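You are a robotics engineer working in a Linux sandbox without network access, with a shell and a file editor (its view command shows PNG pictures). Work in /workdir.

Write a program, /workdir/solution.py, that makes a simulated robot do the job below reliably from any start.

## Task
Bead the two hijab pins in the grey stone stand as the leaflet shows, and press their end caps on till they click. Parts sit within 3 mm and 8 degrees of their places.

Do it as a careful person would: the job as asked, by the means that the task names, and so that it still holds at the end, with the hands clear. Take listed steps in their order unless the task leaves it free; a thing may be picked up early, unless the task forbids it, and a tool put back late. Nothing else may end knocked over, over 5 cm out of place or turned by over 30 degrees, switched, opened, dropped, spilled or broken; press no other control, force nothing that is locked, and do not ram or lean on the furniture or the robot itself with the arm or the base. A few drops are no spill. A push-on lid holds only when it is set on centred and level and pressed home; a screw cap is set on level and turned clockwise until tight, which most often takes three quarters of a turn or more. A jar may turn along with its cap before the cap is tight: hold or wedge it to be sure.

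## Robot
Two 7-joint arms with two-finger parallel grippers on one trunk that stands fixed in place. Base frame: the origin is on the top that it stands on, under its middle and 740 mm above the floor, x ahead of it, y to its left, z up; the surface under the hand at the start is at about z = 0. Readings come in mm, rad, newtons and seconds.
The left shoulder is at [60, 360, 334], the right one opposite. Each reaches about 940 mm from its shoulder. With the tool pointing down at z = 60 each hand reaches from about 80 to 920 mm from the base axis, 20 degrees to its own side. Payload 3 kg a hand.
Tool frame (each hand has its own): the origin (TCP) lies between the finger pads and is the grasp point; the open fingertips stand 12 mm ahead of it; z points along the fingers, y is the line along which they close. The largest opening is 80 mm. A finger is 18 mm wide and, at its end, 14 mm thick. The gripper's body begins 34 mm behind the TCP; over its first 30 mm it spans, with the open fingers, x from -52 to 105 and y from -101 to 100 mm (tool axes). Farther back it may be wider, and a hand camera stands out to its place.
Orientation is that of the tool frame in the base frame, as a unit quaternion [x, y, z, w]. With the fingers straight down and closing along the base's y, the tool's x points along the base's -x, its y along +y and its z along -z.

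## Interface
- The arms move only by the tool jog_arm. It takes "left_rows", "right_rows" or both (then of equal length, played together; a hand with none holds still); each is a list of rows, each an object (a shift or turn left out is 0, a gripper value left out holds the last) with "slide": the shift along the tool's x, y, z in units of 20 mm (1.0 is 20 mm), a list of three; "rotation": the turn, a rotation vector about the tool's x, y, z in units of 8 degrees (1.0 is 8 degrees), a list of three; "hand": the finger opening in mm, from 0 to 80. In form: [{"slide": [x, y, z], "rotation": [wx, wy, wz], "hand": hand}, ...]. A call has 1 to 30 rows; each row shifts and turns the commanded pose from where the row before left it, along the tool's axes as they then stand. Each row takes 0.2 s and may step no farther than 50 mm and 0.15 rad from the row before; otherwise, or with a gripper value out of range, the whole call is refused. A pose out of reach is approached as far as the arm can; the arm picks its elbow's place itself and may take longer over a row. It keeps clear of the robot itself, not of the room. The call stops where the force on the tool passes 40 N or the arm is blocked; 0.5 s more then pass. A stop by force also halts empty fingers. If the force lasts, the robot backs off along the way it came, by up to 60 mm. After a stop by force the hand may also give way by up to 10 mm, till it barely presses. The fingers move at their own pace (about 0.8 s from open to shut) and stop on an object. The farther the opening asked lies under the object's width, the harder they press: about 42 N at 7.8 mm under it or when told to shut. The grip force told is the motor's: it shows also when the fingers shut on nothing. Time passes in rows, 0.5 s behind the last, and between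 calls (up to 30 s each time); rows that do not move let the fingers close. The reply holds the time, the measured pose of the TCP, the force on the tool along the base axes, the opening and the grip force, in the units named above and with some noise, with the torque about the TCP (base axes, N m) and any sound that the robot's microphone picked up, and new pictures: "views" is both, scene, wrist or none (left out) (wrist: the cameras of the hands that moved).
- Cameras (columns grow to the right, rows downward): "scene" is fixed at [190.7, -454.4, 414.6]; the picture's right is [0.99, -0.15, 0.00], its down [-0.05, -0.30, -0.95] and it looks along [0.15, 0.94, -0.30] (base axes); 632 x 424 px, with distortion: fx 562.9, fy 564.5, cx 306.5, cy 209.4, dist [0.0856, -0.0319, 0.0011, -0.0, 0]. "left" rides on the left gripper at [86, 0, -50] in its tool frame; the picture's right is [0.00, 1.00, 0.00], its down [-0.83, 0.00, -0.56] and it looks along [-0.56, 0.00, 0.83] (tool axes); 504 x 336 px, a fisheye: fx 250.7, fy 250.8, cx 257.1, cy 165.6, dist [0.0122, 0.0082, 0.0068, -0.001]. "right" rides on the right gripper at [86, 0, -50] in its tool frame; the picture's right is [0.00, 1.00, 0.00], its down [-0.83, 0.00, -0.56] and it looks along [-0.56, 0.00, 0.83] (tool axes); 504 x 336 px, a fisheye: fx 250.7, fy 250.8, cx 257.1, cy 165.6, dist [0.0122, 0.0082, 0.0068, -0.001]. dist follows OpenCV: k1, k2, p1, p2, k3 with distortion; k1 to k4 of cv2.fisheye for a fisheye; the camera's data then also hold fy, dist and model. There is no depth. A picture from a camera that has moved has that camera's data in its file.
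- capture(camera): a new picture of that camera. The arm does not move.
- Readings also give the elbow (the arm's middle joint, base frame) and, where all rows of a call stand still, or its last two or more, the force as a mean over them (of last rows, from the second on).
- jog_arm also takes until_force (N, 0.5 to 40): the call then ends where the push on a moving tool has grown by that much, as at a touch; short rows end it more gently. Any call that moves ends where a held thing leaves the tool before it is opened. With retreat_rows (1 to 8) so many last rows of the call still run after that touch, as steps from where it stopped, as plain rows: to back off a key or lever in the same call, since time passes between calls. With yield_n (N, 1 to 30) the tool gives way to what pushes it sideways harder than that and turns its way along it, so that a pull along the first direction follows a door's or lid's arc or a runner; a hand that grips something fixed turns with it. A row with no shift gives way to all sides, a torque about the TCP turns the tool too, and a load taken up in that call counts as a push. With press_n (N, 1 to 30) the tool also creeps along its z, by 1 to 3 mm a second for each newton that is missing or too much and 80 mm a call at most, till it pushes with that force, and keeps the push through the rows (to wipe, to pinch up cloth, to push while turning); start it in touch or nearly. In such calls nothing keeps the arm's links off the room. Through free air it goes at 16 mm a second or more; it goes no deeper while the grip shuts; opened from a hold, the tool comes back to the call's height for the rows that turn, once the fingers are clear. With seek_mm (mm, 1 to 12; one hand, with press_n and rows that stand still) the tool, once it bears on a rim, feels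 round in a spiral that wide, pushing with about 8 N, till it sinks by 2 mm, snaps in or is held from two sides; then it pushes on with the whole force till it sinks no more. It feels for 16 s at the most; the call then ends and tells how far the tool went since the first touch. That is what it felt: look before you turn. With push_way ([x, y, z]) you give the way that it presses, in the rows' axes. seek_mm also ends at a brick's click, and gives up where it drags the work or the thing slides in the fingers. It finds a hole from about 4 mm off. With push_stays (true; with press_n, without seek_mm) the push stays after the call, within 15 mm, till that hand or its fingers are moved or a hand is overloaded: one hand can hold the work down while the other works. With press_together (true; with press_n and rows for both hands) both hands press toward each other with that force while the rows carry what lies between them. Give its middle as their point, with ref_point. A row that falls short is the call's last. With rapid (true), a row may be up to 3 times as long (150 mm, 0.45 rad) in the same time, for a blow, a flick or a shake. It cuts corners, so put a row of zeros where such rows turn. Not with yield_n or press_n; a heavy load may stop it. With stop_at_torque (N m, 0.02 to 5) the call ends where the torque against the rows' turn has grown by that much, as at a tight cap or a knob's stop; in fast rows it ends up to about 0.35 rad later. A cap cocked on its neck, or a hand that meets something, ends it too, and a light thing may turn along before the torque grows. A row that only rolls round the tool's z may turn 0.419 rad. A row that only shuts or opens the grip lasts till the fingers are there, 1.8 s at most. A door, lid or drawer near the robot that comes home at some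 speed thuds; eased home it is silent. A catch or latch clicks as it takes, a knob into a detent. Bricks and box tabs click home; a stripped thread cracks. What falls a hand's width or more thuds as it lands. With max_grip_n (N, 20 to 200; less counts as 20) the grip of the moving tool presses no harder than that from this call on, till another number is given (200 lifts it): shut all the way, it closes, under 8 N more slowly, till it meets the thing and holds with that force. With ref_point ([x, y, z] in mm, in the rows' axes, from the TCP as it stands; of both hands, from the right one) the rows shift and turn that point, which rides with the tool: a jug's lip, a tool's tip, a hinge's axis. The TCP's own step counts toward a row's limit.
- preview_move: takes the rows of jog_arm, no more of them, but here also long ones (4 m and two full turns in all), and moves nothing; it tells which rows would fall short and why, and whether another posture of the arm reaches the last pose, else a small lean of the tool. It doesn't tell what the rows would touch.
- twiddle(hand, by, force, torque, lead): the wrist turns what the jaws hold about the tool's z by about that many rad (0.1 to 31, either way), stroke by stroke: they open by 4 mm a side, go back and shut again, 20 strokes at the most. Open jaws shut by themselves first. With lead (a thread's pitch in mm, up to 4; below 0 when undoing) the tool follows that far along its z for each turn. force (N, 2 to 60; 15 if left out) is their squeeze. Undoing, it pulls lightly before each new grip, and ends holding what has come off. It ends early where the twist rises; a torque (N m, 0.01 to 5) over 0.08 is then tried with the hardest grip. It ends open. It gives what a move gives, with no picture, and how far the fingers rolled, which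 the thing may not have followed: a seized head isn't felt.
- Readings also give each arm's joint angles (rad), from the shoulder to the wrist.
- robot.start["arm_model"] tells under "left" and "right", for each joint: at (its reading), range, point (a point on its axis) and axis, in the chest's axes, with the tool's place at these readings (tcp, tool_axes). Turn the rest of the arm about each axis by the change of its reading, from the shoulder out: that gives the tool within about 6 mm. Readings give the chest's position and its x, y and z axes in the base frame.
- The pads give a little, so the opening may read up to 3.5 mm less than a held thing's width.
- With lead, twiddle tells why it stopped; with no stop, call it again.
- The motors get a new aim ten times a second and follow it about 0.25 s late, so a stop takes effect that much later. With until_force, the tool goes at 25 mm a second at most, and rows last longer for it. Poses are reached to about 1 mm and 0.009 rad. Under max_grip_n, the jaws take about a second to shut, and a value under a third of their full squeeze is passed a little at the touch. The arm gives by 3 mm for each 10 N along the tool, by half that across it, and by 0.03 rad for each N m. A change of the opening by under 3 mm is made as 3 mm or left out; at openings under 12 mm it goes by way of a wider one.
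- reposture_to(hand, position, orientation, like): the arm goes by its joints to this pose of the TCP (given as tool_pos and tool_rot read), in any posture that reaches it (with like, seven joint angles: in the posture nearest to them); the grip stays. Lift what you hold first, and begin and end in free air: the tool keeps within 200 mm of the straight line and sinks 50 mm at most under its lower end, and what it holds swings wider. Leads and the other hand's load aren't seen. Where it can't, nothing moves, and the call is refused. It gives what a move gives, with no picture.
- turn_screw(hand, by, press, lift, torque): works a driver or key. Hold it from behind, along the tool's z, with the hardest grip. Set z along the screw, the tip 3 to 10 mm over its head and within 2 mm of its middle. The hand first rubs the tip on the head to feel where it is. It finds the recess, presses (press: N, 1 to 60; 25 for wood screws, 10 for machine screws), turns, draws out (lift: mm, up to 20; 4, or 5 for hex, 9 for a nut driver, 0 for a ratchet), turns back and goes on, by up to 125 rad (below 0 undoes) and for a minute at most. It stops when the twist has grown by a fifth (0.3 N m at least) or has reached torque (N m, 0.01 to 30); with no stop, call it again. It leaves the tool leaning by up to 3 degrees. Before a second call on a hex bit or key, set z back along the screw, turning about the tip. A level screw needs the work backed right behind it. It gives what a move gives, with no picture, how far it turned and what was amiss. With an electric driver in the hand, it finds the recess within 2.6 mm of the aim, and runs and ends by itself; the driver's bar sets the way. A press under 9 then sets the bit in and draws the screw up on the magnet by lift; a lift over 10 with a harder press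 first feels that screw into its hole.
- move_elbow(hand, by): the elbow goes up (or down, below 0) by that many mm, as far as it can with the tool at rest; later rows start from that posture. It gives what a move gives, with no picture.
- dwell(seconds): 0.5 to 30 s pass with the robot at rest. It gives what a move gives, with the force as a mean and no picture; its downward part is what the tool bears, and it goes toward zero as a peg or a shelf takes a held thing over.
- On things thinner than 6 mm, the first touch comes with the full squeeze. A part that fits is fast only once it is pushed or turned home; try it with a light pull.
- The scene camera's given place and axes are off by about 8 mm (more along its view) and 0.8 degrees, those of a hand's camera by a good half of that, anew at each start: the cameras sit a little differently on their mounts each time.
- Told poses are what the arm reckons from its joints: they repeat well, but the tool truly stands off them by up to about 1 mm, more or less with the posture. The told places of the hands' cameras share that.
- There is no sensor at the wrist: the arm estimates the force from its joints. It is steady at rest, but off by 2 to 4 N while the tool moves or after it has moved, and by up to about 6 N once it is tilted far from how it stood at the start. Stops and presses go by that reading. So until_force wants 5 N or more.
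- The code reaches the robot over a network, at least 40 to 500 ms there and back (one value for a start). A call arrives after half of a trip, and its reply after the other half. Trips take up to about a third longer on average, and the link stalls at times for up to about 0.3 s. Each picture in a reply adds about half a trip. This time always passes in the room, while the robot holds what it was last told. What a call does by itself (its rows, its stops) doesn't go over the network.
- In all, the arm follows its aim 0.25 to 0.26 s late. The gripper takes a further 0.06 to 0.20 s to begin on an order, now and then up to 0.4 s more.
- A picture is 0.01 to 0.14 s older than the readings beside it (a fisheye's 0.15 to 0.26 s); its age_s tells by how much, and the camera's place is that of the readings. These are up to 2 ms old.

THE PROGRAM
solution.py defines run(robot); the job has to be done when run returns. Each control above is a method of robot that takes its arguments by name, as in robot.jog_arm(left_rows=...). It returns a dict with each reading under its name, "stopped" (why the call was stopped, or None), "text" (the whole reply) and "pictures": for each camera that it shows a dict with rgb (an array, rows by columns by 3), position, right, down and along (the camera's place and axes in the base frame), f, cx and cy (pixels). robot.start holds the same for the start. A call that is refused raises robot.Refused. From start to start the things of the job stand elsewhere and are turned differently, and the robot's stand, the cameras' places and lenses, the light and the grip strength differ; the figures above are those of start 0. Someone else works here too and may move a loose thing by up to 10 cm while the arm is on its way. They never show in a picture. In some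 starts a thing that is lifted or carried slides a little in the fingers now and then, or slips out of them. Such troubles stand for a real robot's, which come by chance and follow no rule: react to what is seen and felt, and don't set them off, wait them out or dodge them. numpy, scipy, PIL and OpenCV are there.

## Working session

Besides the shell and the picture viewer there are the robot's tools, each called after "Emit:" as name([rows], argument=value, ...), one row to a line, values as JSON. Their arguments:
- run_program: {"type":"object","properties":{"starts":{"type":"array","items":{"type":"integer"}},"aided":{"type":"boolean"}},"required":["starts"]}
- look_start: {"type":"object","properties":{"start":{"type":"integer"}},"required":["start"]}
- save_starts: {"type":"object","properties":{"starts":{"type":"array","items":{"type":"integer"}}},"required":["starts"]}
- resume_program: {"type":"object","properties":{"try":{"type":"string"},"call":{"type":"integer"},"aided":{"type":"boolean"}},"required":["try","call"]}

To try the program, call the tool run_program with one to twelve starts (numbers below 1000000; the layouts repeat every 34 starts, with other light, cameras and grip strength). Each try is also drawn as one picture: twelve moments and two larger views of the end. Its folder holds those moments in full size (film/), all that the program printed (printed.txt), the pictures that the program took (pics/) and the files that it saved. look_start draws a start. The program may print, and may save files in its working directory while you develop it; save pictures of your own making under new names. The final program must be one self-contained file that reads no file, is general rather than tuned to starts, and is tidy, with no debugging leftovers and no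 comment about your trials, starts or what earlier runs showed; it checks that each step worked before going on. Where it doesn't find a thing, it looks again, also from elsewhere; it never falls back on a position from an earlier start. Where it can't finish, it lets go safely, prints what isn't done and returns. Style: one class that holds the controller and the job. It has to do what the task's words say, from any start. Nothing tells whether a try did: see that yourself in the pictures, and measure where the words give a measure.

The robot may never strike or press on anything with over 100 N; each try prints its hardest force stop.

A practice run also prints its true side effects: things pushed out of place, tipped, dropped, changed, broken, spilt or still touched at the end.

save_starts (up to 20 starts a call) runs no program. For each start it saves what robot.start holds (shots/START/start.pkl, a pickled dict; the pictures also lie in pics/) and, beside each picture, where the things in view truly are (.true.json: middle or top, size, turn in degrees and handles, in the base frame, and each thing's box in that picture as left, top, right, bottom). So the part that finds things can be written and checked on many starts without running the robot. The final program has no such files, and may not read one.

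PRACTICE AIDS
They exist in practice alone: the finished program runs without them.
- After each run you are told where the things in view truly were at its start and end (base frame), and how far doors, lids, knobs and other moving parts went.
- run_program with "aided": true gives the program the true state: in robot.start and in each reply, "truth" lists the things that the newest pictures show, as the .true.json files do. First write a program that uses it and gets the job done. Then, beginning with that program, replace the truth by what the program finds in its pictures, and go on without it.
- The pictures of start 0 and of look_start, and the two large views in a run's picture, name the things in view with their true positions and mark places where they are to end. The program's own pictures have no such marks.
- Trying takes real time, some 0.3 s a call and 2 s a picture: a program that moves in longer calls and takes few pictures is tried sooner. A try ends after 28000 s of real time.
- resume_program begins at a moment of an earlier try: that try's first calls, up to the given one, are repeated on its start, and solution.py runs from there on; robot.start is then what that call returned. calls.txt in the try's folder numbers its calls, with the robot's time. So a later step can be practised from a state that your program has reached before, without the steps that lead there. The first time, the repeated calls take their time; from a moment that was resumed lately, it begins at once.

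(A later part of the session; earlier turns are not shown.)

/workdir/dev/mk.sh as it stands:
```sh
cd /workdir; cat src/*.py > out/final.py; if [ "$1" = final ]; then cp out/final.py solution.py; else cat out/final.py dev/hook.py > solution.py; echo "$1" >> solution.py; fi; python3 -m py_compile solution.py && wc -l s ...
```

View /workdir/out/f256.png

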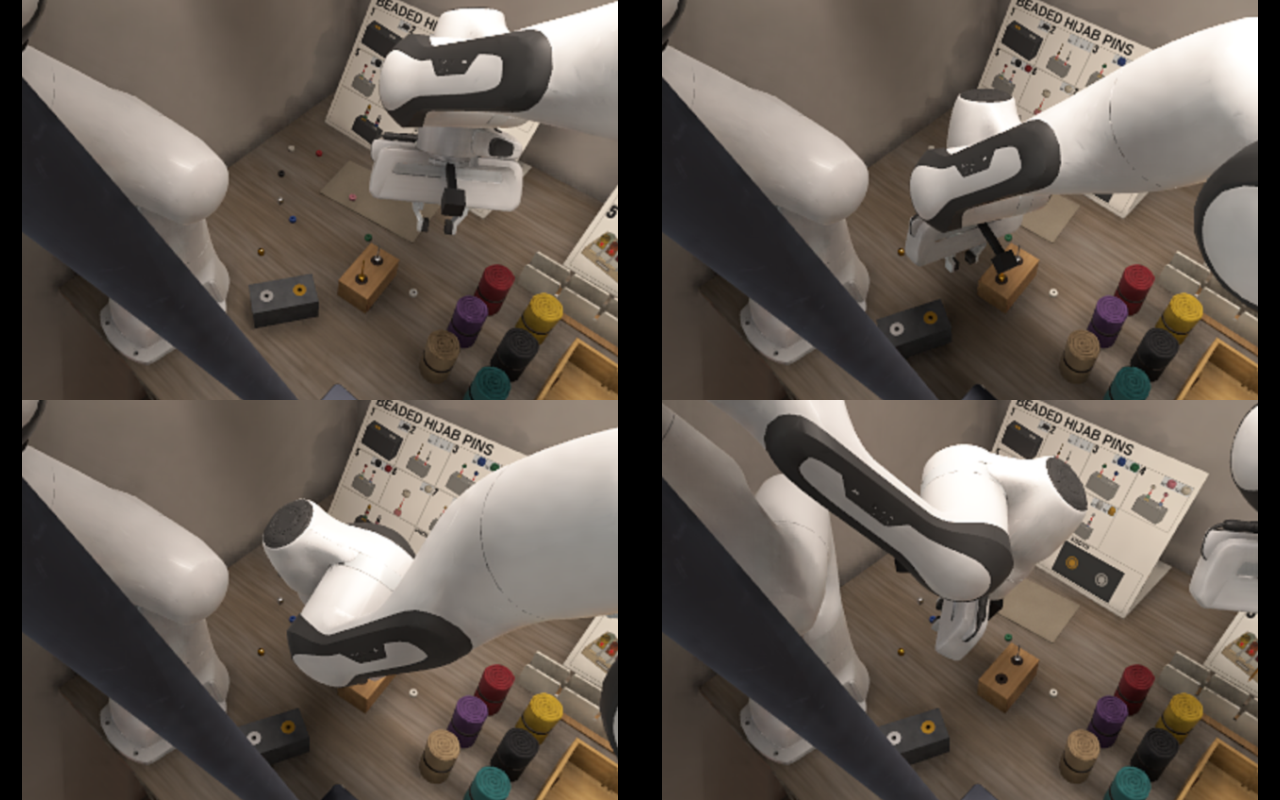

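```bash
cd /workdir; sed -n 900,1400p solution.py
```

```text
        for side in (rot[:, 1], -rot[:, 1]):
            for shift in (back + 22 * side, back + 10 * side, back + 16 * side + 20 * UP, back, 10 * side, 0 * UP):
                if self.can_shift(hand, pos + shift - self.pose(hand)[0]):
                    self.jog(hand, pos + shift, rot, slack=50)
                    break
            views.append(self.look(hand))
        return views

    def hands_by_nearness(self, point):
        return sorted(HANDS, key=lambda hand: np.linalg.norm(self.pose(hand)[0] - point))

    def look_at(self, point, distance, hands, count):
        """Pictures of a point from a few different sides."""
        hold = CAMERA_POS + distance * CAMERA_AXIS
        for hand in hands:
            views, headings = [], np.arange(0, 360, 15)
            for tilt in (30, 15, 40, 25, 5):
                plan = self.approach(hand, point, tilt, hold, 5, headings=headings)
                if plan and len(views) < count:
                    self.hover(plan)
                    views.append(self.look(hand))
                    headings = headings[abs((headings - plan.heading + 180) % 360 - 180) > 35]
            if views:
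                return views
        return []

    # ------------------------------------------------------------------ knowing where things are

    def overview(self):
        """Pictures of the whole table from both hands, from new places each time."""
        turn_no, views = self.surveys % 5, []
        self.surveys += 1
        for hand, lookouts in LOOKOUTS.items():
            for pos, heading in lookouts:
                pos = np.array(pos) + (-45 * (turn_no % 2), 25 * (turn_no % 3), 15 * (turn_no // 2))
                headings = heading + np.arange(-20, 21, 10) - 25 * turn_no
                if plan := self.approach(hand, pos, 30, 0 * UP, 1, headings=headings):
                    self.hover(plan)
                    views.append(self.look(hand))
        return views

    def survey(self):
        """Look over the whole table and take stock."""
        views = self.overview()
        first = self.block is None
        if first:
            self.balance(views)
        hits = self.patches(views)
        if first:
            for reach in (28, 18, 11, 6):
                self.marks = [mark for mark in self.gather(hits, views, 7, reach) if len(mark.sightings) > 3]
                self.calibrate()
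            self.marks = []
            self.find_room(views)
            self.board = self.find_box(BOARD, views)
        self.locate("stand", STAND, views)
        self.locate("block", BLOCK, views)
        self.identify(hits, views)
        self.calibrate()

    @staticmethod
    def nearest(views, point, count):
        return sorted(views, key=lambda view: np.linalg.norm(view.pos - point))[:count]

    def patches(self, views):
        return [hit for view in views for hit in self.discs(view, 7, 7, 1.6, True)]

    def locate(self, name, shape, views):
        """Find the stand or the block, or notice that it has been moved."""
        old, box = getattr(self, name), self.find_box(shape, views)
        if old is not None and (box is None or box.score < 0.75 * old.score or np.linalg.norm(box.pos - old.pos) < 3):
            return
        if box is None:
            raise Setback(f"the {name} is not in sight")
        if old is not None:
            box.yaw += np.pi * (np.cos(box.yaw - old.yaw) < 0)
            box.aside = old.aside
        setattr(self, name, box)
        self.shift_box(name, 0 * UP)

    def shift_box(self, name, shift):
        """Note that the stand or the block is shifted, and its pins and what is on them with it."""
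        box = getattr(self, name)
        box.pos, box.aside = box.pos + shift, box.aside + shift
        for part in self.parts:
            if part.box == name:
                part.pos = self.seat(box, part.metal) + (0 if part.kind == "pin" else part.pos[2] - box.size[2]) * UP

    def note_rings(self, box, views):
        """Add a box's rings, as these views show them, to the marks that calibrate the cameras."""
        for metal in PIN_TIP:
            centre = self.seat(box, metal)
            if metal not in box.marks:
                box.marks[metal] = SimpleNamespace(pos=centre, height=box.size[2], doubt=0.3, blur=0.3, sightings=[])
                self.marks.append(box.marks[metal])
            for view in views:
                if self.sees(view, centre + 12 * self.fan(UP, 4), 400).all():
                    found, score = self.search(lambda p: self.rim(view, p, box.ring), centre, (5, 5, 0))
                    if score > 0.33:
                        box.marks[metal].sightings.append(self.sighting(view, found))

    def tune(self, hand):
        """Before a hand's first fine work, calibrate its camera close up on the boxes' rings."""
        if hand in self.tuned:
            return
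        for box in (self.stand, self.block):
            self.note_rings(box, self.look_at(box.pos + box.size[2] * UP, 175, [hand], 2))
        self.calibrate()
        self.tuned.add(hand)

    @staticmethod
    def unlikeness(part, look):
        expected = np.array(LOOKS[part.colour])
        hue = 0.07 + 0.13 * np.hypot(*expected[1:3])
        return (((look - expected) / (0.25, hue, hue, 0.11)) ** 2).sum()

    def identify(self, hits, views):
        """Match the patches seen on the table to the loose beads and caps."""
        bases = [solid(flat(shoulder), (0, 0, 99), radius=78) for shoulder in SHOULDER.values()]
        solids = np.r_[self.obstacles([part for part in self.parts if part.kind != "pin"])[1:], bases]
        found = []
        for mark in self.gather(hits, views, 7, 6):
            if self.clearance(np.r_[mark.pos[:2], 14, 0][None], solids) < 4:
                continue
            near = self.nearest([view for view, _ in mark.sightings], mark.pos, 4)
            fits = {kind: self.search(lambda p: sum(self.part_score(v, kind, p, UP + 0 * p) for v in near) / len(near),
                                      mark.pos, (3, 3, 4), 5, 96) for kind in HEIGHT}
            pos, score = max(fits.values(), key=lambda fit: fit[1])
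            found.append(SimpleNamespace(fits=fits, pos=pos, score=score, views=near, look=self.colour(near, pos, 4.6)))
        found = [a for a in found if not any(b.score > a.score and np.linalg.norm(a.pos - b.pos) < 11 for b in found)]
        loose = [p for p in self.parts if p.kind != "pin" and not p.done and not (self.held and self.held.part is p)]
        cost = np.full((len(loose), len(found) + len(loose)), 14.0)
        for i, part in enumerate(loose):
            known = part.pos is not None
            for j, patch in enumerate(found):
                owners = [p for p in loose if p.pos is not None and np.linalg.norm(patch.pos - p.pos) < 8]
                cost[i, j] = self.unlikeness(part, patch.look) + 80 * max(0.36 - patch.score, 0)
                cost[i, j] += 3 * self.distrust(part, patch.pos)
                if any(owner is part for owner in owners):
                    cost[i, j] = min(cost[i, j], 12) - 6
                else:
                    cost[i, j] += 3 * known + 6 * len(owners)
            if known and sum(self.sees(view, part.pos, 400) for view in views) < 2:
                cost[i, len(found):] = 1
        for i, j in zip(*linear_sum_assignment(cost)):
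            part = loose[i]
            if j < len(found):
                pos = found[j].fits[part.kind][0]
                if part.pos is None or np.linalg.norm(pos - part.pos) > 5:
                    part.pos, part.axis = self.resting(part, pos, UP), UP
                    part.last_seen, part.close_ups = part.pos, []
                    self.note_part(part, found[j].views)
            elif cost[i, j] > 1:
                part.pos = None

    def note_part(self, part, views):
        """Add a part that stands on the table or the board to the calibration marks."""
        mark = SimpleNamespace(pos=part.pos, height=part.pos[2], doubt=1.0, blur=0.5, sightings=[])
        for view in views:
            found, _ = self.search(lambda p: self.part_score(view, part.kind, p, UP + 0 * p),
                                   part.pos, (3, 3, 0), 5, 96)
            mark.sightings.append(self.sighting(view, found))
        self.marks.append(mark)

    @staticmethod
    def beyond(box, point):
        """How far a point lies outside the outline of the stand, the block or the board."""
        if box is None:
            return np.inf
        return (abs((point - box.pos) @ turn("z", box.yaw))[:2] - np.array(box.size[:2]) / 2).max()

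    def level(self, point):
        """The height on which a part at this point rests. Close beside the board, it has to be on its edge."""
        return float(max(box.size[2] if self.beyond(box, point) < margin else 0
                         for box, margin in ((self.stand, 2), (self.block, 2), (self.board, 3.2))))

    @staticmethod
    def underside(kind, axis):
        """How far a bead or cap reaches below its middle."""
        return (PROFILE[kind] @ (np.hypot(*axis[:2]), -axis[2])).max()

    def resting(self, part, pos, axis):
        """A measured place, with the height that the part must have there unless it is propped up."""
        lowest = self.underside(part.kind, axis)
        if 0.2 < abs(axis[2]) < 0.97:
            return flat(pos) + max(pos[2], lowest) * UP
        return flat(pos) + (self.level(pos) + lowest) * UP

    def fit_pose(self, kind, views, near, lean, reach):
        """The best fit of a bead or cap that leans by a given angle, whichever way."""
        def axes(p):
            return turn("z", p[..., 3]) @ (np.sin(lean), 0, np.cos(lean))

        def score(p):
            return sum(self.part_score(view, kind, p[:, :3], axes(p), strict=True) for view in views) / len(views)

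        best, clarity = self.search(score, np.r_[near, 0], (reach, reach, 2, np.pi), 10)
        return SimpleNamespace(pos=best[:3], axis=axes(best), clarity=clarity, lean=lean)

    def inspect(self, part, views):
        """Measure a loose bead or cap close up, upright or not; tells how clearly it shows, 0 if it has gone."""
        views = [view for view in views if self.sees(view, part.pos)] or views
        upright = self.fit_pose(part.kind, views, part.pos, 0, 6)
        fits = [upright, self.fit_pose(part.kind, views, upright.pos, np.pi / 2, 4)]
        if abs(self.beyond(self.board, upright.pos) - 3) < 7:
            fits.append(self.fit_pose(part.kind, views, upright.pos, 0.6, 3))
        believed = np.arccos(np.clip(part.axis[2], -1, 1))
        best = max(fits, key=lambda fit: fit.clarity + HANDICAP[part.kind] * fit.lean - 0.01 * abs(fit.lean - believed))
        if best.clarity < 0.17 or self.unlikeness(part, self.colour(views, best.pos, 4.6)) > 25:
            return 0
        part.pos, part.axis = self.resting(part, best.pos, best.axis), best.axis
        if best is upright:
            part.pos = self.search(lambda p: sum(self.part_score(view, part.kind, p, UP + 0 * p, strict=True)
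                                                 for view in views), part.pos, (2, 2, 0))[0]
        part.last_seen = part.pos
        return best.clarity

    @staticmethod
    def lose(part, near):
        """Note that a part is not where it was thought to be."""
        part.last_seen, part.pos, part.box, part.close_ups = flat(near), None, None, []

    def doubt(self, part):
        """Distrust the place where a part seemed to be, so that it is looked for again."""
        part.decoys.append(part.pos)
        self.lose(part, part.pos)

    @staticmethod
    def distrust(part, point):
        """How often a place has misled the search for a part."""
        return sum(np.linalg.norm(point - place) < 10 for place in part.decoys)

    def fit_pin(self, pin, views, collar, axis):
        """The best fit of a free pin, either way round, near a place for its collar and a direction."""
        def axes(p):
            return turn("z", p[..., 3]) @ turn("y", p[..., 4]) @ UP

        def score(p):
            sunk = np.maximum(45 * abs(np.cos(p[:, 4])) - p[:, 2], 0)
            feet = p[:, :3] - COLLAR_HEIGHT / 2 * axes(p)
            return np.mean([self.pin_score(view, pin, feet, axes(p)) for view in views], 0) - 0.05 * sunk

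        best = np.r_[collar, np.arctan2(axis[1], axis[0]), np.arccos(axis[2])]
        for span in ((5, 5, 7, 0.1, 0.15), (1.5, 1.5, 3, 0.03, 0.06)):
            fits = [self.search(score, best + (0, 0, 0, 0, flip), span) for flip in (0, np.pi)]
            best, clarity = max(fits, key=lambda fit: fit[1])
        return SimpleNamespace(collar=best[:3], axis=axes(best), clarity=clarity)

    def pin_guesses(self, pin, views):
        """Where a pin seems to lie level, or to lean with one end on the table; the likeliest place first."""
        hits = [hit for view in views for hit in self.discs(view, 20, 6, 1.4, False)]
        starts = []
        for mark in (mark for z in range(6, 62, 5) for mark in self.gather(hits, views, z, 5)):
            near = self.nearest([view for view in views if self.sees(view, mark.pos)], mark.pos, 3)
            if near and self.clearance(np.r_[mark.pos, 0][None], self.room) > 0:
                ways = np.concatenate([unit(np.c_[40 * circle(120), np.full(120, z)]) for z in (0, mark.height - 3)])
                ridges = [self.ridges(view, pin, mark.pos + 0 * ways, ways, np.r_[-40:-7:4, 8:41:4]) for view in near]
                score = np.tanh(np.nan_to_num(ridges) / 0.1).mean(0).reshape(len(ways), 2, -1).mean(2).min(1)
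                starts.append((score.max(), near, mark.pos, ways[score.argmax()]))
        fits = [self.fit_pin(pin, *start[1:]) for start in sorted(starts, key=lambda start: -start[0])[:12]]
        fits.sort(key=lambda fit: -fit.clarity)
        return [fit for k, fit in enumerate(fits)
                if fit.clarity > 0.35 and all(np.linalg.norm(fit.collar - other.collar) > 15 for other in fits[:k])]

    def inspect_pin(self, pin, guess, hands):
        """Measure a lying pin close up; False if it is not there."""
        views = self.look_at(guess.collar, 185, hands, 3)
        if not views or (fit := self.fit_pin(pin, views, guess.collar, guess.axis)).clarity < 0.5:
            return False
        levels = np.array([self.level(fit.collar), STAND["size"][2], BLOCK["size"][2]]) + PROFILE["collar"][:, 0].max()
        over = fit.collar[2] - min(levels, key=lambda z: abs(z - fit.collar[2]))
        if abs(fit.axis[2]) < 0.16 and over < 5:
            fit.collar, fit.axis = fit.collar - over * UP, unit(flat(fit.axis))
        pin.pos, pin.axis = fit.collar - COLLAR_HEIGHT / 2 * fit.axis, fit.axis
        return True

    def hunt_pin(self, pin):
        """Find a pin again: in one of its rings, lying round where it was last seen, or anywhere on the table."""
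        hands = self.hands_by_nearness(pin.last_seen)
        for name in ("block", "stand"):
            pin.pos, pin.axis, pin.box = self.seat(getattr(self, name), pin.metal), UP, name
            if np.linalg.norm(flat(pin.pos) - pin.last_seen) < 40 or self.surveys > 1:
                if self.is_there(pin, self.look_at(pin.pos, 190, hands, 3)):
                    return
        self.lose(pin, pin.last_seen)
        for wide in (False, True, True):
            views = self.overview() if wide else self.look_at(pin.last_seen, 290, hands, 4)
            if any(self.inspect_pin(pin, guess, hands) for guess in self.pin_guesses(pin, views)[:3]):
                return
        raise Setback(f"the {pin.name} is not to be found")

    def hunt_on(self, box, part, least):
        """Look for a bead or cap that has fallen onto the stand or the block, whose rings look rather like one."""
        top = box.size[2]
        views = self.look_at(box.pos + top * UP, 190, self.hands_by_nearness(box.pos), 4)
        hits = [hit for view in views for hit in self.discs(view, top + 6, 7, 1.6, False)]
        found, last_seen = [(least, None, UP)], part.last_seen
        for mark in self.gather(hits, views, top + 6, 4):
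            apart = min(np.linalg.norm(flat(mark.pos - self.seat(box, metal))) for metal in PIN_TIP)
            part.pos, part.axis = mark.pos, UP
            if self.beyond(box, mark.pos) < 2 and (apart > 10 or box is self.block):
                clarity = self.inspect(part, views) - 0.2 * (apart < 7) - 0.1 * self.distrust(part, part.pos)
                found.append((clarity, part.pos, part.axis))
        _, part.pos, part.axis = max(found, key=lambda fit: fit[0])
        part.last_seen = last_seen

    def hunt(self, part):
        """Find a bead or cap again: round where it was last seen, then all over the table and on the boxes."""
        boxes = () if part.last_seen is None else (self.stand, self.block)
        for box in boxes:
            if part.pos is None and (self.beyond(box, part.last_seen) < 30 or len(part.decoys) > 1):
                self.hunt_on(box, part, 0.3)
        if part.pos is None and part.last_seen is not None:
            views = self.look_at(flat(part.last_seen), 290, self.hands_by_nearness(part.last_seen), 3)
            self.identify(self.patches(views), views)
        for least in (0.3, 0.1):
            if part.pos is None:
                self.survey()
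            for box in boxes:
                if part.pos is None:
                    self.hunt_on(box, part, least)
        if part.pos is None:
            raise Setback(f"the {part.name} is not to be found")

    def measure_seat(self, name, metal, plan, views):
        """A pin's ring on the stand or the block, as these views show it; a box that has gone is sought again."""
        box = getattr(self, name)
        pos, yaw, score = self.fit_box(box, views, 4)
        if score < 0.5 * box.score:
            self.barred.append(plan)
            self.survey()
            raise Setback(f"the {name} did not show where it was")
        return self.seat(SimpleNamespace(**{**vars(box), "pos": pos, "yaw": yaw}), metal)

    def has_stayed(self, box, before, after):
        """Whether a box shows in its place about as well in one view as in an earlier one from the same side."""
        return self.fit_box(box, [after], 4)[2] > 0.75 * self.fit_box(box, [before], 4)[2]

    def tip_score(self, pin, views, seat):
        """How clearly the upper end of a pin shows that stands in a seat."""
        depths, angles = np.linspace(PIN_RADIUS, 25, 6), np.radians([-60, -30, 0, 30, 60])[:, None]

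        def score(view, tips):
            sight = unit(tips - self.camera(view)[0])
            side = unit(np.cross(sight, UP))[:, None]
            over = np.cross(side, sight[:, None]) * np.cos(angles) + side * np.sin(angles)
            normals = np.concatenate([side.repeat(6, 1), -side.repeat(6, 1), over], 1)
            axis = tips[:, None] - np.r_[depths, depths, [PIN_RADIUS] * 5][:, None] * UP
            return self.edges(view, axis + PIN_RADIUS * normals, normals).mean(1)

        return self.search(lambda p: np.mean([score(view, p) for view in views], 0),
                           seat + PIN_TIP[pin.colour] * UP, (1.5, 1.5, 0))[1]

    def shows(self, part, views):
        """Whether a pin fills its seat, or its topmost thing looks more like a given part than like the one before."""
        if part.kind == "pin":
            ring = getattr(self, part.box).ring
            seat, _ = self.search(lambda p: sum(self.rim(v, p, ring) for v in views), part.pos, (3, 3, 0), 5, 96)
            filled = self.colour(views, seat, 2)[0] - self.colour(views, seat, 8.5)[0] > -0.8
            return filled and self.tip_score(part, views, seat) > 0.25
        before = [p for p in self.parts if p.done and p.metal == part.metal][-1]
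        pos, _ = self.search(lambda p: sum(self.part_score(v, part.kind, p, UP + 0 * p, strict=True) for v in views),
                             part.pos, (2, 2, 0), 5, 96)
        look = self.colour(views, pos, 4.6)
        return self.unlikeness(part, look) < self.unlikeness(before, look)

    def is_there(self, part, views):
        """Whether at least half of some views show a part in its place."""
        return 2 * sum(self.shows(part, [view]) for view in views) >= max(len(views), 1)

    def in_hand(self, views):
        """Where the held bead or cap is in the tool's frame: between where it was taken and where it shows."""
        held = self.held
        pos, rot = self.pose(held.hand)
        across = np.array([unit(flat(rot[:, 0])), rot[:, 1]])

        def score(offsets):
            centres = pos + rot @ held.pos + offsets @ across
            return sum(self.part_score(view, held.part.kind, centres + view.pos - views[-1].pos,
                                       rot @ held.axis + 0 * centres, rot[:, 1], True) for view in views)

        return held.pos + 0.6 * np.clip(self.search(score, np.zeros(2), (5, 1.5))[0], -5, 5) @ across @ rot
    # ------------------------------------------------------------------ handling

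    def grasp(self, part, plan, point):
        """Come down on a point, close on the part, make sure of it and lift it."""
        hand, target = plan.hand, point - plan.rot @ plan.hold
        part.close_ups = []
        try:
            self.jog(hand, target + plan.rise * plan.way, plan.rot)
            self.fingers(hand, max(plan.gaps))
            self.jog(hand, target + 14 * plan.way, plan.rot)
            self.settle(hand, target + 14 * plan.way, plan.rot, 0.8)
            if self.jog(hand, target, plan.rot, 3, touch=7) and self.pose(hand)[0][2] > target[2] + 1.5:
                raise Setback(f"the fingers met something over the {part.name}")
            force = self.force(hand)
            self.fingers(hand, 0, FIRM if part.kind == "pin" else GENTLE)
            if part.box and np.linalg.norm(self.force(hand) - force) > 4.5:
                raise Setback(f"the fingers wedged the {part.name} in the {part.box}")
            if not GRIP[part.kind][0] < self.gap(hand) < GRIP[part.kind][1]:
                if part.kind == "bead" and abs(self.gap(hand) - HEIGHT["bead"]) < 1.5:
                    part.axis = plan.rot[:, 1]
                raise Setback(f"the fingers did not close rightly on the {part.name}")
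        except Setback:
            self.barred.append(plan)
            self.fingers(hand, max(plan.gaps))
            if part.kind == "pin":
                self.lose(part, point)
            self.jog(hand, self.pose(hand)[0] + 30 * plan.way, plan.rot, 15, slack=30)
            raise
        pos, rot = self.pose(hand)
        self.held = SimpleNamespace(part=part, hand=hand, gap=self.gap(hand), tilt=plan.tilt,
                                    pos=(part.pos - pos) @ rot * (1, 0, 1), axis=part.axis @ rot)
        part.box = None
        self.jog(hand, pos + plan.rise * plan.way, plan.rot, 15)

    def release(self, plan):
        """Let go and rise to the top of the approach."""
        self.held = None
        self.fingers(plan.hand, OPEN)
        pos, rot = self.pose(plan.hand)
        self.jog(plan.hand, flat(pos) + (plan.tcp[2] + plan.rise) * UP, rot, 15, slack=12)

    def pick(self, part, plan):
        """Pick up a bead or cap; False if a close look calls for a new plan."""
        self.tune(plan.hand)
        self.hover(plan)
        axis, views = part.axis, self.two_looks(plan)
        if not self.inspect(part, views):
            self.doubt(part)
            return False
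        if part.close_ups:
            self.inspect(part, part.close_ups + views)
        part.close_ups = part.close_ups[-6:] + views
        shift = part.pos - plan.point
        room = self.hand_room(self.gripper(*plan.gaps), plan.tcp + shift, plan.rot, self.obstacles([part]))
        if np.linalg.norm(shift) > 3.5 or abs(part.axis @ axis) < 0.93 or room + plan.leeway < -1:
            return False
        self.grasp(part, plan, part.pos)
        return True

    def pick_plan(self, part, hand, tilt, sweep=0, depth=5.2, **options):
        """How a hand would take a bead or cap. With sweep, it lies that far off centre and one finger brings it in."""
        hold = self.pinch(tilt, min(self.underside(part.kind, part.axis) - 1.3, depth), sweep != 0) + (0, sweep, 0)
        gaps = np.linspace(15, 2 * abs(sweep) + 19, 3) if sweep else (OPEN,)
        return self.approach(hand, part.pos, tilt, hold, 50 if sweep else 42, gaps, [part], slant=sweep != 0, **options)

    def fitting_plan(self, part, hand, tilt):
        """How a hand would bring a bead or cap down its pin."""
        pin = self.pins[part.metal]
        tip = PIN_TIP[pin.colour]
        height = max(self.stack(pin) + HEIGHT[part.kind] / 2, tip - 22)
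        hold = self.pinch(tilt, min(HEIGHT[part.kind] / 2 - 1.3, 5.2))
        return self.snug_approach(hand, pin.pos + height * UP, tilt, hold, tip + 36 - height,
                                  without=[p for p in self.parts if p.metal == part.metal and (p.done or p is part)])

    def stack(self, pin):
        """How far over the stand a pin's collar and beads reach."""
        beads = [part for part in self.parts if part.kind == "bead" and part.done and part.metal == pin.metal]
        return COLLAR_HEIGHT + len(beads) * HEIGHT["bead"]

    def place(self, part):
        """Where a bead or cap is to end, if it is the next one for its pin."""
        pin = self.pins[part.metal]
        return pin.pos + (self.stack(pin) + HEIGHT["bead"] / 2 if part.kind == "bead" else PIN_TIP[pin.colour]) * UP

    def free_spots(self, part):
        """Open places on the table, the roomiest first."""
        spots = self.grid(0, 30)[8:18, 6:20].reshape(-1, 3)
        solids = self.obstacles([part])[1:]
        solids[:, 16] = np.where(solids[:, 5] < 10, 2.5, 1)
        taken = [solid(flat(s), (0, 0, 99), radius=150) for s in SHOULDER.values()]
        taken += [solid(box.pos - box.aside, (0, 0, 50), radius=60) for box in (self.stand, self.block)
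                  if np.linalg.norm(box.aside) > 10]
        room = self.clearance(np.c_[spots, 0 * spots[:, 0]][:, None], np.r_[solids, taken])
        order = np.argsort(np.linalg.norm(spots - (370, 250, 0), axis=1) / 8 - np.minimum(room, 110))
        return [spots[k] for k in order if room[k] > 35]

    def set_down_plan(self, part, hand, tilt, hold, axis, fittings=()):
        """Where to put a part down so that one of the fitting hands can take it from there."""
        corners = stance(0, tilt)[2] @ (FINGER[:6, :3] - hold).T
        height = max(self.underside(part.kind, axis), 1.2 - corners.min())
        for spot in self.free_spots(part)[:12:2]:
            plan = self.approach(hand, spot + height * UP, tilt, hold, 42, without=[part])
            if plan and (not fittings or any(self.approach(f.hand, spot + 5 * UP, f.tilt, self.pinch(f.tilt, 3.7), 42,
                                                           without=[part]) for f in fittings[:3])):
                return plan
        return None

    def set_down(self, plan):
        part = self.held.part
        self.hover(plan)
        self.jog(plan.hand, plan.tcp + 12 * UP, plan.rot)
        self.jog(plan.hand, plan.tcp, plan.rot, 2, touch=6)
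        part.pos, part.axis = self.resting(part, plan.point, UP), UP
        part.last_seen = part.pos
        self.release(plan)

    def put_aside(self, tip_by=0):
        """Put down the bead or cap in hand. Tipped half way over, a bead falls flat however it was held."""
        held = self.held
```

```bash
cd /workdir; cp solution.py out/final_050.py; sh dev/mk.sh; sed -n 1400,1881p out/final.py
```

```text
1987 solution.py
        held = self.held
        tilt = max(held.tilt - tip_by, -25)
        plan = self.set_down_plan(held.part, held.hand, tilt, held.pos, stance(0, tilt) @ held.axis)
        if plan is None:
            raise Setback(f"there is no room to put the {held.part.name} down")
        self.set_down(plan)

    def relay_plan(self, part, fittings):
        """How to take a part, if need be in a tight way, and where to stand it up; None if no hand gets at it."""
        headings = np.arange(0, 360, 5)
        lean = np.degrees(np.arctan2(part.axis[1], part.axis[0]))
        square = headings[abs((headings - lean + 90) % 180 - 90) < 18] if part.axis[2] < 0.95 else headings[::2]
        sweeps, tilts = (-30.5, -15, 15, 30.5), TILTS + (60, 68, 76) * int(part.pos[2] > 40)
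        for offsets, options in (((0,), dict(headings=square)), ((0,), dict(headings=square, depth=3)),
                                 ((0,), dict(headings=headings, leeway=2)), (sweeps, dict(headings=headings)),
                                 (sweeps, dict(headings=headings, leeway=2)),
                                 ((0, *sweeps), dict(headings=headings, leeway=5))):
            picks = []
            for hand, tilt, sweep in product(HANDS, tilts, offsets):
                plan = self.pick_plan(part, hand, tilt, sweep, **options)
                if plan:
                    held = part.axis @ plan.rot
                    plan.later = min(range(-20, 51, 5), key=lambda t: abs(t - 20) / 4000 - (stance(0, t) @ held)[2])
                    plan.axis = stance(0, plan.later) @ held
                    plan.cost += 12 * (1 - plan.axis[2]) + abs(tilt - 20) / 50
                    picks.append(plan)
            for plan in sorted(picks, key=lambda plan: plan.cost):
                plan.put = self.set_down_plan(part, plan.hand, plan.later, plan.hold * (1, 0, 1), plan.axis, fittings)
                if plan.put:
                    return plan
        return None

    def relay(self, part, fittings):
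        """Carry a part that lies askew, or out of the fitting hand's reach, to an open place and stand it up."""
        plan = self.make_way(lambda: self.relay_plan(part, fittings), part)
        if self.pick(part, plan):
            self.held.tilt = plan.later
            self.set_down(plan.put)
            self.put_back()

    def tightness(self, part, box):
        """How much of the margins it takes to get at a part while the pins stand in a given box."""
        places = [pin.pos for pin in self.pins.values()]
        for pin in self.pins.values():
            pin.pos = self.seat(box, pin.metal)
        plan = self.relay_plan(part, ())
        for pin, place in zip(self.pins.values(), places):
            pin.pos = place
        return plan.leeway if plan else np.inf

    def bring_out(self, part):
        """Move a bead or cap into the open early if the pins would shut it in once they are in the stand."""
        if self.held:
            self.put_aside()
        for _ in range(3):
            if part.pos is not None and np.linalg.norm(part.pos - self.stand.pos) < 200:
                later = self.tightness(part, self.stand)
                if later and self.tightness(part, self.block) < later:
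                    self.relay(part, ())

    def slide_plan(self, name, shift):
        """How a hand would take the stand or the block across its width and slide it over the table, or None."""
        box = getattr(self, name)
        solids = self.obstacles([box, *(part for part in self.parts if part.box == name)])
        rot, half = turn("z", box.yaw), np.array(box.size) / 2
        foot = np.clip(np.c_[70 * circle(40), np.zeros(40)], -half, half) @ rot.T + box.pos
        swept = np.concatenate([np.c_[foot + shift * k / 10 + 3 * UP, np.full(40, k / 4)] for k in range(1, 11)])
        if min(self.clearance(swept, solids[1:]), self.apart(swept, KEEP_OUT)) < 0:
            return None
        plans = []
        for hand, tilt, end in product(HANDS, (0, 25, -25, 38, 45, -45, 60), (0, -1, 1)):
            point = box.pos + rot @ (end * (half[0] - 12), 0, box.size[2] - (7 if end else 14))
            plan = self.approach(hand, point, tilt, 0 * UP, 40, (WIDE,), slant=True,
                                 headings=np.degrees(box.yaw) + np.array([0, 180]))
            if plan:
                path = self.follow(hand, plan.below, shift)
                path = np.r_[path, self.follow(hand, path[-1], plan.rise * plan.way)]
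                room = self.arm_clearance(hand, path, self.gripper(WIDE), solids, self.parked(OTHER[hand]))
                if room.min() > 2 and self.within_limits(path):
                    plan.cost += self.strain(path).max() + 0.5 * abs(end)
                    plans.append(plan)
        return min(plans, key=lambda plan: plan.cost, default=None)

    def slide(self, name, plan, shift):
        """Slide the stand or the block gently over the table."""
        hand, box = plan.hand, getattr(self, name)
        self.hover(plan)
        try:
            self.fingers(hand, WIDE)
            met = self.jog(hand, plan.tcp, plan.rot, 5, touch=7)
            if not met:
                self.fingers(hand, 0)
            if met or abs(self.gap(hand) - box.size[1]) > 5:
                self.barred.append(plan)
                raise Setback(f"the fingers did not close rightly on the {name}")
            start = self.pose(hand)[0]
            try:
                self.jog(hand, start + shift + 4 * UP, plan.rot, 5, touch=32)
            finally:
                box.marks = {}
                self.shift_box(name, flat(self.pose(hand)[0] - start))
        finally:
            self.fingers(hand, WIDE)
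            self.jog(hand, self.pose(hand)[0] + plan.rise * plan.way, plan.rot, 15, slack=30)

    def make_way(self, planner, part):
        """What a planner finds for getting at a part, after sliding the block or the stand aside if that helps."""
        def leeway(name, shift):
            self.shift_box(name, shift)
            found = planner()
            self.shift_box(name, -shift)
            return found.leeway if found else np.inf

        plan = planner()
        needed, best = plan.leeway if plan else np.inf, None
        for name in ("block", "stand") if needed > 2 else ():
            away = unit(flat(getattr(self, name).pos - part.pos))
            least = leeway(name, 5000 * away)
            for reach, angle in product((50, 80, 115, 150), (0, 0.5, -0.5, 1, -1, 1.5, -1.5)):
                shift = reach * turn("z", angle) @ away
                slide = needed > least and self.slide_plan(name, shift)
                if slide and (left := leeway(name, shift)) < needed:
                    needed, best = left, (name, slide, shift)
        if best and (part.kind == "pin" or self.distrust(part, part.pos)
                     or self.inspect(part, self.look_at(part.pos, 190, HANDS, 3))):
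            self.slide(*best)
            plan = planner()
        if plan is None:
            self.barred.clear()
            self.doubt(part)
            raise Setback(f"no hand can get at the {part.name}")
        return plan

    def put_back(self):
        """Return the stand or the block to its place if it was slid aside."""
        for name in ("stand", "block"):
            box = getattr(self, name)
            if box and np.linalg.norm(box.aside) > 10 and (plan := self.slide_plan(name, -box.aside)):
                self.slide(name, plan, -box.aside)

    def fitting_plans(self, part):
        """The ways of bringing a bead or cap down its pin, the best first."""
        plans = [plan for way in product(HANDS, (15, 25, 35, 45)) if (plan := self.fitting_plan(part, *way))]
        if not plans:
            self.barred.clear()
            raise Setback(f"no hand can get at the {part.metal} pin")
        for plan in plans:
            plan.cost += abs(plan.tilt - 30) / 25 + 0.5 * (plan.hand not in self.tuned)
        return sorted(plans, key=lambda plan: plan.cost)

    def has_landed(self, part):
        """Whether a bead or cap that was lost over the stand is on its pin. A cap is felt for, and pressed home."""
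        if part.last_seen is None or self.beyond(self.stand, part.last_seen) > 30:
            return False
        landed = SimpleNamespace(**{**vars(part), "pos": self.place(part), "axis": UP, "box": "stand", "done": True})
        if part.kind == "bead":
            found = self.is_there(landed, self.look_at(landed.pos, 190, self.hands_by_nearness(landed.pos), 3))
        else:
            plan = self.fitting_plans(part)[0]
            self.hover(plan)
            try:
                self.jog(plan.hand, landed.pos + 14 * UP - plan.rot @ plan.hold, plan.rot, 5, touch=7)
                self.jog(plan.hand, landed.pos + UP - plan.rot @ plan.hold, plan.rot, 3, touch=7)
                self.fingers(plan.hand, 5)
                if found := self.gap(plan.hand) > GRIP["cap"][0]:
                    self.press_cap(plan.hand)
            finally:
                self.release(plan)
        if found:
            vars(part).update(vars(landed))
        return found

    def fetch(self, part):
        """Get a bead or cap, upright, into a hand that can fit it, unless it turns out to be on its pin."""
        for _ in range(10):
            if part.pos is None and not self.has_landed(part):
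                self.hunt(part)
            if part.box:
                return
            fittings, best = self.fitting_plans(part), None
            for fitting in fittings if part.axis[2] > 0.95 else ():
                if fitting.cost < (best.cost if best else fittings[0].cost + 1.5):
                    pick = self.pick_plan(part, fitting.hand, fitting.tilt)
                    if pick and (best is None or pick.cost + fitting.cost < best.cost):
                        pick.cost += fitting.cost
                        best = pick
            if best is None:
                self.relay(part, fittings)
            elif self.pick(part, best):
                return
        raise Setback(f"the {part.name} could not be picked up")

    # ------------------------------------------------------------------ the job

    def lower_onto(self, plan, mouth, target, pitch, depth):
        """Lower the held part until its mouth (tool frame) is depth below a target, feeling round if it is stopped."""
        hand, rot = plan.hand, plan.rot
        across = np.array([unit(flat(rot[:, 0])), rot[:, 1]])
        aims = [target + pitch * offset @ across for offset in SPIRAL]
        touch = (target - rot @ mouth)[2]
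        brim, tried, self.clicked = touch, [], False
        while aims:
            aim = aims.pop(0)
            over = flat(aim - rot @ mouth)
            self.jog(hand, over + self.pose(hand)[0][2] * UP, rot)
            if not self.jog(hand, over + (brim + 3) * UP, rot, 5, touch=7):
                for _ in range(5):
                    pos, now = self.pose(hand)
                    miss = flat(aim - pos - now @ mouth)
                    if np.linalg.norm(miss) < 0.3 * pitch:
                        break
                    self.jog(hand, pos + 0.6 * miss, now)
                self.jog(hand, flat(self.pose(hand)[0]) + (touch - depth) * UP, self.pose(hand)[1], 2, touch=5)
            reached = self.pose(hand)[0][2]
            brim = max(brim, reached)
            if self.clicked or reached < brim - 0.55 * depth:
                return
            if tried and min(tried)[0] < brim - 0.55 * depth:
                aims.insert(0, tried.pop(tried.index(min(tried)))[2])
            else:
                tried.append((reached, len(aims), aim))
            self.jog(hand, flat(self.pose(hand)[0]) + (brim + 4) * UP, rot)
        self.jog(hand, self.pose(hand)[0] + 15 * UP, rot)
        raise Setback(f"the {self.held.part.name} did not go on")

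    @staticmethod
    def pin_grip(pin):
        """How far above the foot of its collar a pin is held."""
        return PIN_TIP[pin.colour] - 19

    def pin_plan(self, pin, hand, tilt, box, hold=0 * UP):
        """How a hand would draw a pin from its ring in a box, or put it there."""
        point = self.seat(box, pin.metal) + self.pin_grip(pin) * UP
        return self.snug_approach(hand, point, tilt, hold, 19 - PIN_POINT + PIN_SLIDE, without=[pin])

    def draw_pin(self, pin):
        """Take a pin out of the block with a hand that can also put it into the stand."""
        best = None
        for tilt, hand in product((25, 15, 35, 0, 45, -15, 60), HANDS):
            cost = abs(tilt - 25) / 25 + 0.5 * (hand not in self.tuned) + (tilt > 45)
            take = (best is None or cost < best.cost) and self.pin_plan(pin, hand, tilt, self.block)
            put = take and self.pin_plan(pin, hand, tilt, self.stand)
            if put and (best is None or cost + take.cost + put.cost < best.cost):
                take.cost += cost + put.cost
                best = take
        if best is None:
            self.barred.clear()
            raise Setback(f"no hand can move the {pin.name}")
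        self.tune(best.hand)
        self.hover(best)
        before = self.look(best.hand)
        pin.pos = self.measure_seat("block", pin.metal, best, self.two_looks(best))
        self.grasp(pin, best, pin.pos + self.pin_grip(pin) * UP)
        if not self.has_stayed(self.block, before, self.look(best.hand)):
            self.barred.append(best)
            self.jog(best.hand, pin.pos + self.pin_grip(pin) * UP, best.rot, 4, touch=6)
            self.lose(pin, pin.pos)
            self.release(best)
            self.survey()
            raise Setback(f"the block came up with the {pin.name}")

    @staticmethod
    def upright_tilt(axis):
        """The hand's tilt at which a direction in the tool's frame points up."""
        return np.degrees(np.arctan2(axis[0], -axis[2]))

    def lying_plans(self, pin, grips, skews, leeway=0):
        """The ways of taking a lying pin by its shaft, at given heights on it and given angles to it."""
        yaw = np.degrees(np.arctan2(pin.axis[1], pin.axis[0]))
        for hand, tilt, grip, ahead in product(HANDS, TILTS, grips, (yaw, yaw + 180)):
            plan = self.approach(hand, pin.pos + grip * pin.axis, tilt, self.pinch(tilt, 4.2), 42, (OPEN + 8,), [pin],
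                                 headings=ahead + np.array(skews), leeway=leeway)
            if plan:
                plan.axis, plan.grip = unit(pin.axis @ plan.rot * (1, 0, 1)), grip
                yield plan

    def righting_plan(self, pin):
        """How a hand would take a lying pin so as to hold it upright over a ring afterwards, or None."""
        for plan in sorted(self.lying_plans(pin, [self.pin_grip(pin)], [0]), key=lambda plan: plan.cost):
            tilt = self.upright_tilt(plan.axis)
            if -46 < tilt < 70 and any(self.pin_plan(pin, plan.hand, tilt, box, plan.hold)
                                       for box in (self.stand, self.block)):
                return plan
        return None

    def loosening_plan(self, pin):
        """How a hand would get hold of a lying pin in any way at all, or None."""
        for skews, leeway in (([0], 0), (range(-45, 46, 15), 0), (range(-45, 46, 15), 2)):
            plans = list(self.lying_plans(pin, (20, PIN_TIP[pin.colour] - 12, -14, -32), skews, leeway))
            if plans:
                return min(plans, key=lambda plan: plan.cost + abs(plan.grip) / 30 + abs(plan.tilt - 15) / 30)
        return None

    def lift_pin(self, pin):
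        """Take up a lying pin, after first laying it in a better place if need be."""
        righting = self.righting_plan(pin)
        plan = righting or self.make_way(lambda: self.loosening_plan(pin), pin)
        self.hover(plan)
        self.grasp(pin, plan, plan.point)
        held = self.held
        held.axis = plan.axis
        held.pos, held.tilt = plan.hold - plan.grip * held.axis, self.upright_tilt(held.axis)
        if not righting:
            self.lay_pin(pin)
            raise Setback(f"the {pin.name} has to be taken another way")

    def laying_plan(self, pin):
        """How to lay the pin in hand on the open table: as level as can be, and best where it can be righted."""
        held, fallback = self.held, None
        tilt = min(range(TILTS[0], TILTS[-1] + 1), key=lambda t: abs(stance(0, t)[2] @ held.axis))
        lowest = np.r_[FINGER[:6, :3], held.pos + np.outer((PIN_POINT, PIN_TIP[pin.colour]), held.axis)] - held.pos
        height = max(1.2 - (lowest @ stance(0, tilt)[2]).min(), PROFILE["collar"][:, 0].max())
        for spot, heading in product(self.free_spots(pin)[:12:3], (180, 225, 135, 270, 90, 315, 45, 0)):
            plan = self.approach(held.hand, spot + height * UP, tilt, held.pos, 50, without=[pin], headings=[heading])
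            pin.pos, pin.axis = spot + 5.6 * UP, unit(flat(stance(heading, tilt) @ held.axis))
            if plan and self.righting_plan(pin):
                return plan
            fallback = fallback or plan
        self.barred.clear()
        return fallback

    def lay_pin(self, pin):
        plan = self.laying_plan(pin)
        if plan is None:
            raise Setback(f"there is no room to lay the {pin.name} down")
        self.hover(plan)
        self.jog(plan.hand, plan.tcp, plan.rot, 4, touch=5)
        self.lose(pin, plan.point)
        self.release(plan)

    def plant_pin(self, pin, name):
        """Put the pin in hand into its ring in the stand or the block; False if the hand cannot get there."""
        held, box = self.held, getattr(self, name)
        hand = held.hand
        plan = self.pin_plan(pin, hand, held.tilt, box, held.pos + self.pin_grip(pin) * held.axis)
        if plan is None:
            return False
        self.hover(plan)
        seat = self.measure_seat(name, pin.metal, plan, self.two_looks(plan))
        try:
            self.lower_onto(plan, held.pos + PIN_POINT * held.axis, seat, 2.6, 12)
        except Setback:
            if self.held:
                self.lay_pin(pin)
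            raise
        pos, rot = self.pose(hand)
        home = pos[2] + seat[2] - (pos + rot @ held.pos)[2]
        if not self.jog(hand, flat(pos) + (home + 6) * UP, rot, 5, touch=9):
            self.jog(hand, flat(self.pose(hand)[0]) + (home - 2) * UP, rot, 1.5, touch=5)
        pin.pos, pin.axis, pin.box = seat, UP, name
        self.release(plan)
        return True

    def seat_pin(self, pin):
        """Move a pin from the block, or from wherever it has fallen, to its seat in the stand."""
        if pin.pos is None:
            self.hunt_pin(pin)
        if pin.box == "block":
            self.draw_pin(pin)
        elif pin.box is None and self.held is None:
            self.lift_pin(pin)
        if self.held and not self.plant_pin(pin, "stand"):
            if not self.plant_pin(pin, "block"):
                self.lay_pin(pin)
            raise Setback(f"the {pin.name} has to be taken another way")
        self.verify(pin)

    def fit_part(self, part):
        """Thread a bead onto its pin, or press a cap onto it."""
        if self.held is None:
            self.fetch(part)
        if self.held:
            plan = self.fitting_plan(part, self.held.hand, self.held.tilt)
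            if plan is None or (part.kind == "cap" and self.held.gap > UPRIGHT_CAP):
                self.put_aside()
                raise Setback(f"the {part.name} has to be taken another way")
            self.thread(part, plan)
        if not part.done:
            self.verify(part)

    def thread(self, part, plan):
        """Bring the part in hand down over its pin's tip, press it home if it is a cap, and let go of it there."""
        pin, hand = self.pins[part.metal], plan.hand
        self.hover(plan)
        self.tighten(hand)
        views = self.two_looks(plan)
        pin.pos = self.measure_seat("stand", part.metal, plan, views)
        tip = pin.pos + PIN_TIP[pin.colour] * UP
        centre = self.in_hand(views)
        try:
            self.lower_onto(plan, centre - self.held.axis * HEIGHT[part.kind] / 2, tip, 1.4, 7)
            if part.kind == "cap":
                self.press_cap(hand)
        except Setback:
            self.barred.append(plan)
            if self.held:
                self.rise(hand)
                self.put_aside(45 if part.kind == "bead" else 0)
            raise
        self.held, part.pos, part.axis, part.box = None, self.place(part), UP, "stand"
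        try:
            if part.kind == "bead":
                pos, rot = self.pose(hand)
                self.jog(hand, flat(pos) + (plan.point - rot @ centre + UP)[2] * UP, rot, 4, touch=8)
        finally:
            self.release(plan)

    def verify(self, part):
        """Make sure by sight that a part is in its place on the stand, from other sides too if it seems not to be."""
        hands = self.hands_by_nearness(part.pos)
        seen = self.shows(part, [self.look(hands[0])]) or self.is_there(part, self.look_at(part.pos, 190, hands, 3))
        if not seen:
            self.lose(part, part.pos)
            raise Setback(f"the {part.name} is not on the stand")
        part.done = True

    def press_cap(self, hand):
        """Press the held cap straight down, ever harder, until it is heard to go home."""
        for force in (10, 15, 20, 26):
            if not self.clicked:
                down = -UP @ self.pose(hand)[1]
                self.command("jog_arm", **{f"{hand}_rows": [{}] * 8}, press_n=force, push_way=down.tolist())
        if not self.clicked:
            raise Setback("the cap did not click")

    def rise(self, hand):
        """Lift a hand out of the work."""
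        pos, rot = self.pose(hand)
        if pos[2] < 150 and self.can_shift(hand, 45 * UP):
            self.jog(hand, pos + 45 * UP, rot, 10, touch=15, slack=30)

    def attempt(self, step, *arguments, tries=14):
        """Carry out a step, starting it afresh whenever it goes wrong; tells whether it got done."""
        for earlier in range(tries):
            try:
                for hand in HANDS if earlier else ():
                    self.rise(hand)
                step(*arguments)
                return True
            except Exception as trouble:
                print(f"Setback: {trouble}.")
        return False

    def work(self):
        """Take the leaflet's steps in their order, for as long as they can be done."""
        if not self.attempt(self.survey, tries=6):
            return
        for part in self.parts:
            if part.kind != "pin":
                self.attempt(self.bring_out, part, tries=4)
        for part in self.parts:
            self.clicked = False
            if not self.attempt(self.seat_pin if part.kind == "pin" else self.fit_part, part):
                return

    def let_go(self):
        """Put down whatever is still in hand."""
        if self.held is None:
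            return
        part = self.held.part
        if part.kind != "pin":
            self.put_aside()
        elif not self.plant_pin(part, "block"):
            self.lay_pin(part)

    def park(self, hand):
        self.rise(hand)
        self.swing(hand, self.parked(hand))

    def run(self):
        self.work()
        self.attempt(self.let_go, tries=3)
        self.attempt(self.put_back, tries=4)
        for hand in HANDS:
            self.attempt(self.park, hand, tries=3)
        left = [part.name + (f" on the {part.metal} pin" if part.kind == "bead" else "")
                for part in self.parts if not part.done]
        print("Not done: " + ", ".join(left) + "." if left else "Both pins are beaded and capped.")


def run(robot):
    PinBeader(robot).run()
```

Emit:
run_program(starts=[257,260], aided=true)

```text
start 257: the program ran to its end; ended at 856 s after 617 calls; force stops 0; side effects: none; picture: runs/051_start257/film.png
truly, at the start (base frame, mm): pin stand middle [253.0, 336.0, 26.0], turned 172.0 degrees; hijab pin middle [216.0, 118.0, 55.0], turned -53.0 degrees; bead middle [155.0, 440.0, 5.0], turned -14.0 degrees; bead middle [321.0, 395.0, 5.0], turned 4.0 degrees; bead middle [388.0, 470.0, 5.0], turned -17.0 degrees; bead middle [463.0, 309.0, 10.0], turned -122.0 degrees; hijab pin middle [254.0, 147.0, 50.0], turned -53.0 degrees; bead middle [511.0, 183.0, 5.0], turned 76.0 degrees; bead middle [363.0, 406.0, 5.0], turned -33.0 degrees; bead middle [512.0, 233.0, 5.0], turned 65.0 degrees; end cap middle [167.0, 369.0, 7.0], turned -56.0 degrees; end cap middle [411.0, 405.0, 7.0], turned -68.0 degrees; leaflet middle [640.0, 260.0, 133.0], turned -88.0 degrees; rolled hijab middle [387.0, -50.0, 46.0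], turned -115.0 degrees; long divider middle [494.0, -195.0, 35.0], turned -90.0 degrees; long divider middle [459.0, -195.0, 35.0], turned -90.0 degrees
truly, at the end (base frame, mm): pin stand middle [254.0, 336.0, 26.0], turned 172.0 degrees; hijab pin middle [281.0, 331.0, 57.0], turned 112.0 degrees; bead middle [282.0, 331.0, 66.0], turned -35.0 degrees; bead middle [281.0, 331.0, 76.0], turned 4.0 degrees; bead middle [281.0, 331.0, 86.0], turned 82.0 degrees; bead middle [281.0, 331.0, 96.0], turned 68.0 degrees; hijab pin middle [226.0, 339.0, 52.0], turned 71.0 degrees; bead middle [226.0, 340.0, 66.0], turned -48.0 degrees; bead middle [226.0, 339.0, 76.0], turned 95.0 degrees; bead middle [226.0, 339.0, 86.0], turned -148.0 degrees; end cap middle [281.0, 331.0, 109.0], turned 122.0 degrees; end cap middle [226.0, 339.0, 99.0], turned 62.0 degrees; rolled hijab middle [307.0, -130.0, 46.0], turned -23.0 degrees; rolled hijab middle [387.0, -130.0, 46.0], turned 44.0 degrees; rolled hijab middle [227.0, -130.0, 46.0], turned -90.0 degrees; rolled hijab middle [307.0, -50.0, 46.0], turned 178.0 degrees
Both pins are beaded and capped.
cpu 171

start 260: the program ran to its end; ended at 841 s after 522 calls; force stops 0; side effects: none; picture: runs/051_start260/film.png
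truly, at the start (base frame, mm): pin stand middle [259.0, 395.0, 26.0], turned 131.0 degrees; hijab pin middle [223.0, 276.0, 55.0], turned -128.0 degrees; bead middle [469.0, 135.0, 10.0], turned 138.0 degrees; bead middle [477.0, 261.0, 10.0], turned -158.0 degrees; bead middle [440.0, 398.0, 5.0], turned -86.0 degrees; bead middle [326.0, 255.0, 5.0], turned -168.0 degrees; hijab pin middle [261.0, 246.0, 50.0], turned -128.0 degrees; bead middle [412.0, 337.0, 5.0], turned 111.0 degrees; bead middle [378.0, 411.0, 5.0], turned -17.0 degrees; bead middle [534.0, 415.0, 5.0], turned 106.0 degrees; end cap middle [181.0, 502.0, 7.0], turned 8.0 degrees; end cap middle [390.0, 461.0, 7.0], turned 24.0 degrees; rolled hijab middle [437.0, 0.0, 46.0], turned -115.0 degrees; rolled hijab middle [437.0, -80.0, 46.0], turned 44.0 degrees; rolled hijab middle [357.0, 0.0, 46.0], turned 178.0 degrees; long divider middle [544.0, -145.0, 35.0], turned -90.0 degrees
truly, at the end (base frame, mm): pin stand middle [259.0, 395.0, 26.0], turned 131.0 degrees; bead middle [278.0, 374.0, 66.0], turned 28.0 degrees; bead middle [278.0, 374.0, 76.0], turned -157.0 degrees; bead middle [277.0, 374.0, 86.0], turned -76.0 degrees; bead middle [278.0, 374.0, 96.0], turned -146.0 degrees; bead middle [240.0, 415.0, 66.0], turned 170.0 degrees; bead middle [240.0, 416.0, 76.0], turned 71.0 degrees; bead middle [240.0, 417.0, 86.0], turned -3.0 degrees; end cap middle [278.0, 374.0, 109.0], turned 91.0 degrees; end cap middle [241.0, 416.0, 99.0], turned 64.0 degrees; rolled hijab middle [357.0, -80.0, 46.0], turned -23.0 degrees; rolled hijab middle [277.0, -80.0, 46.0], turned -90.0 degrees; rolled hijab middle [437.0, -80.0, 46.0], turned 44.0 degrees; bamboo organiser middle [336.0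, -270.0, 32.0], turned -90.0 degrees; rolled hijab middle [357.0, 0.0, 46.0], turned 178.0 degrees; rolled hijab middle [277.0, 0.0, 46.0], turned 111.0 degrees
Setback: the left arm did not get through.
Setback: the left arm did not get through.
Setback: the silver pin has to be taken another way.
Both pins are beaded and capped.
cpu 75
```

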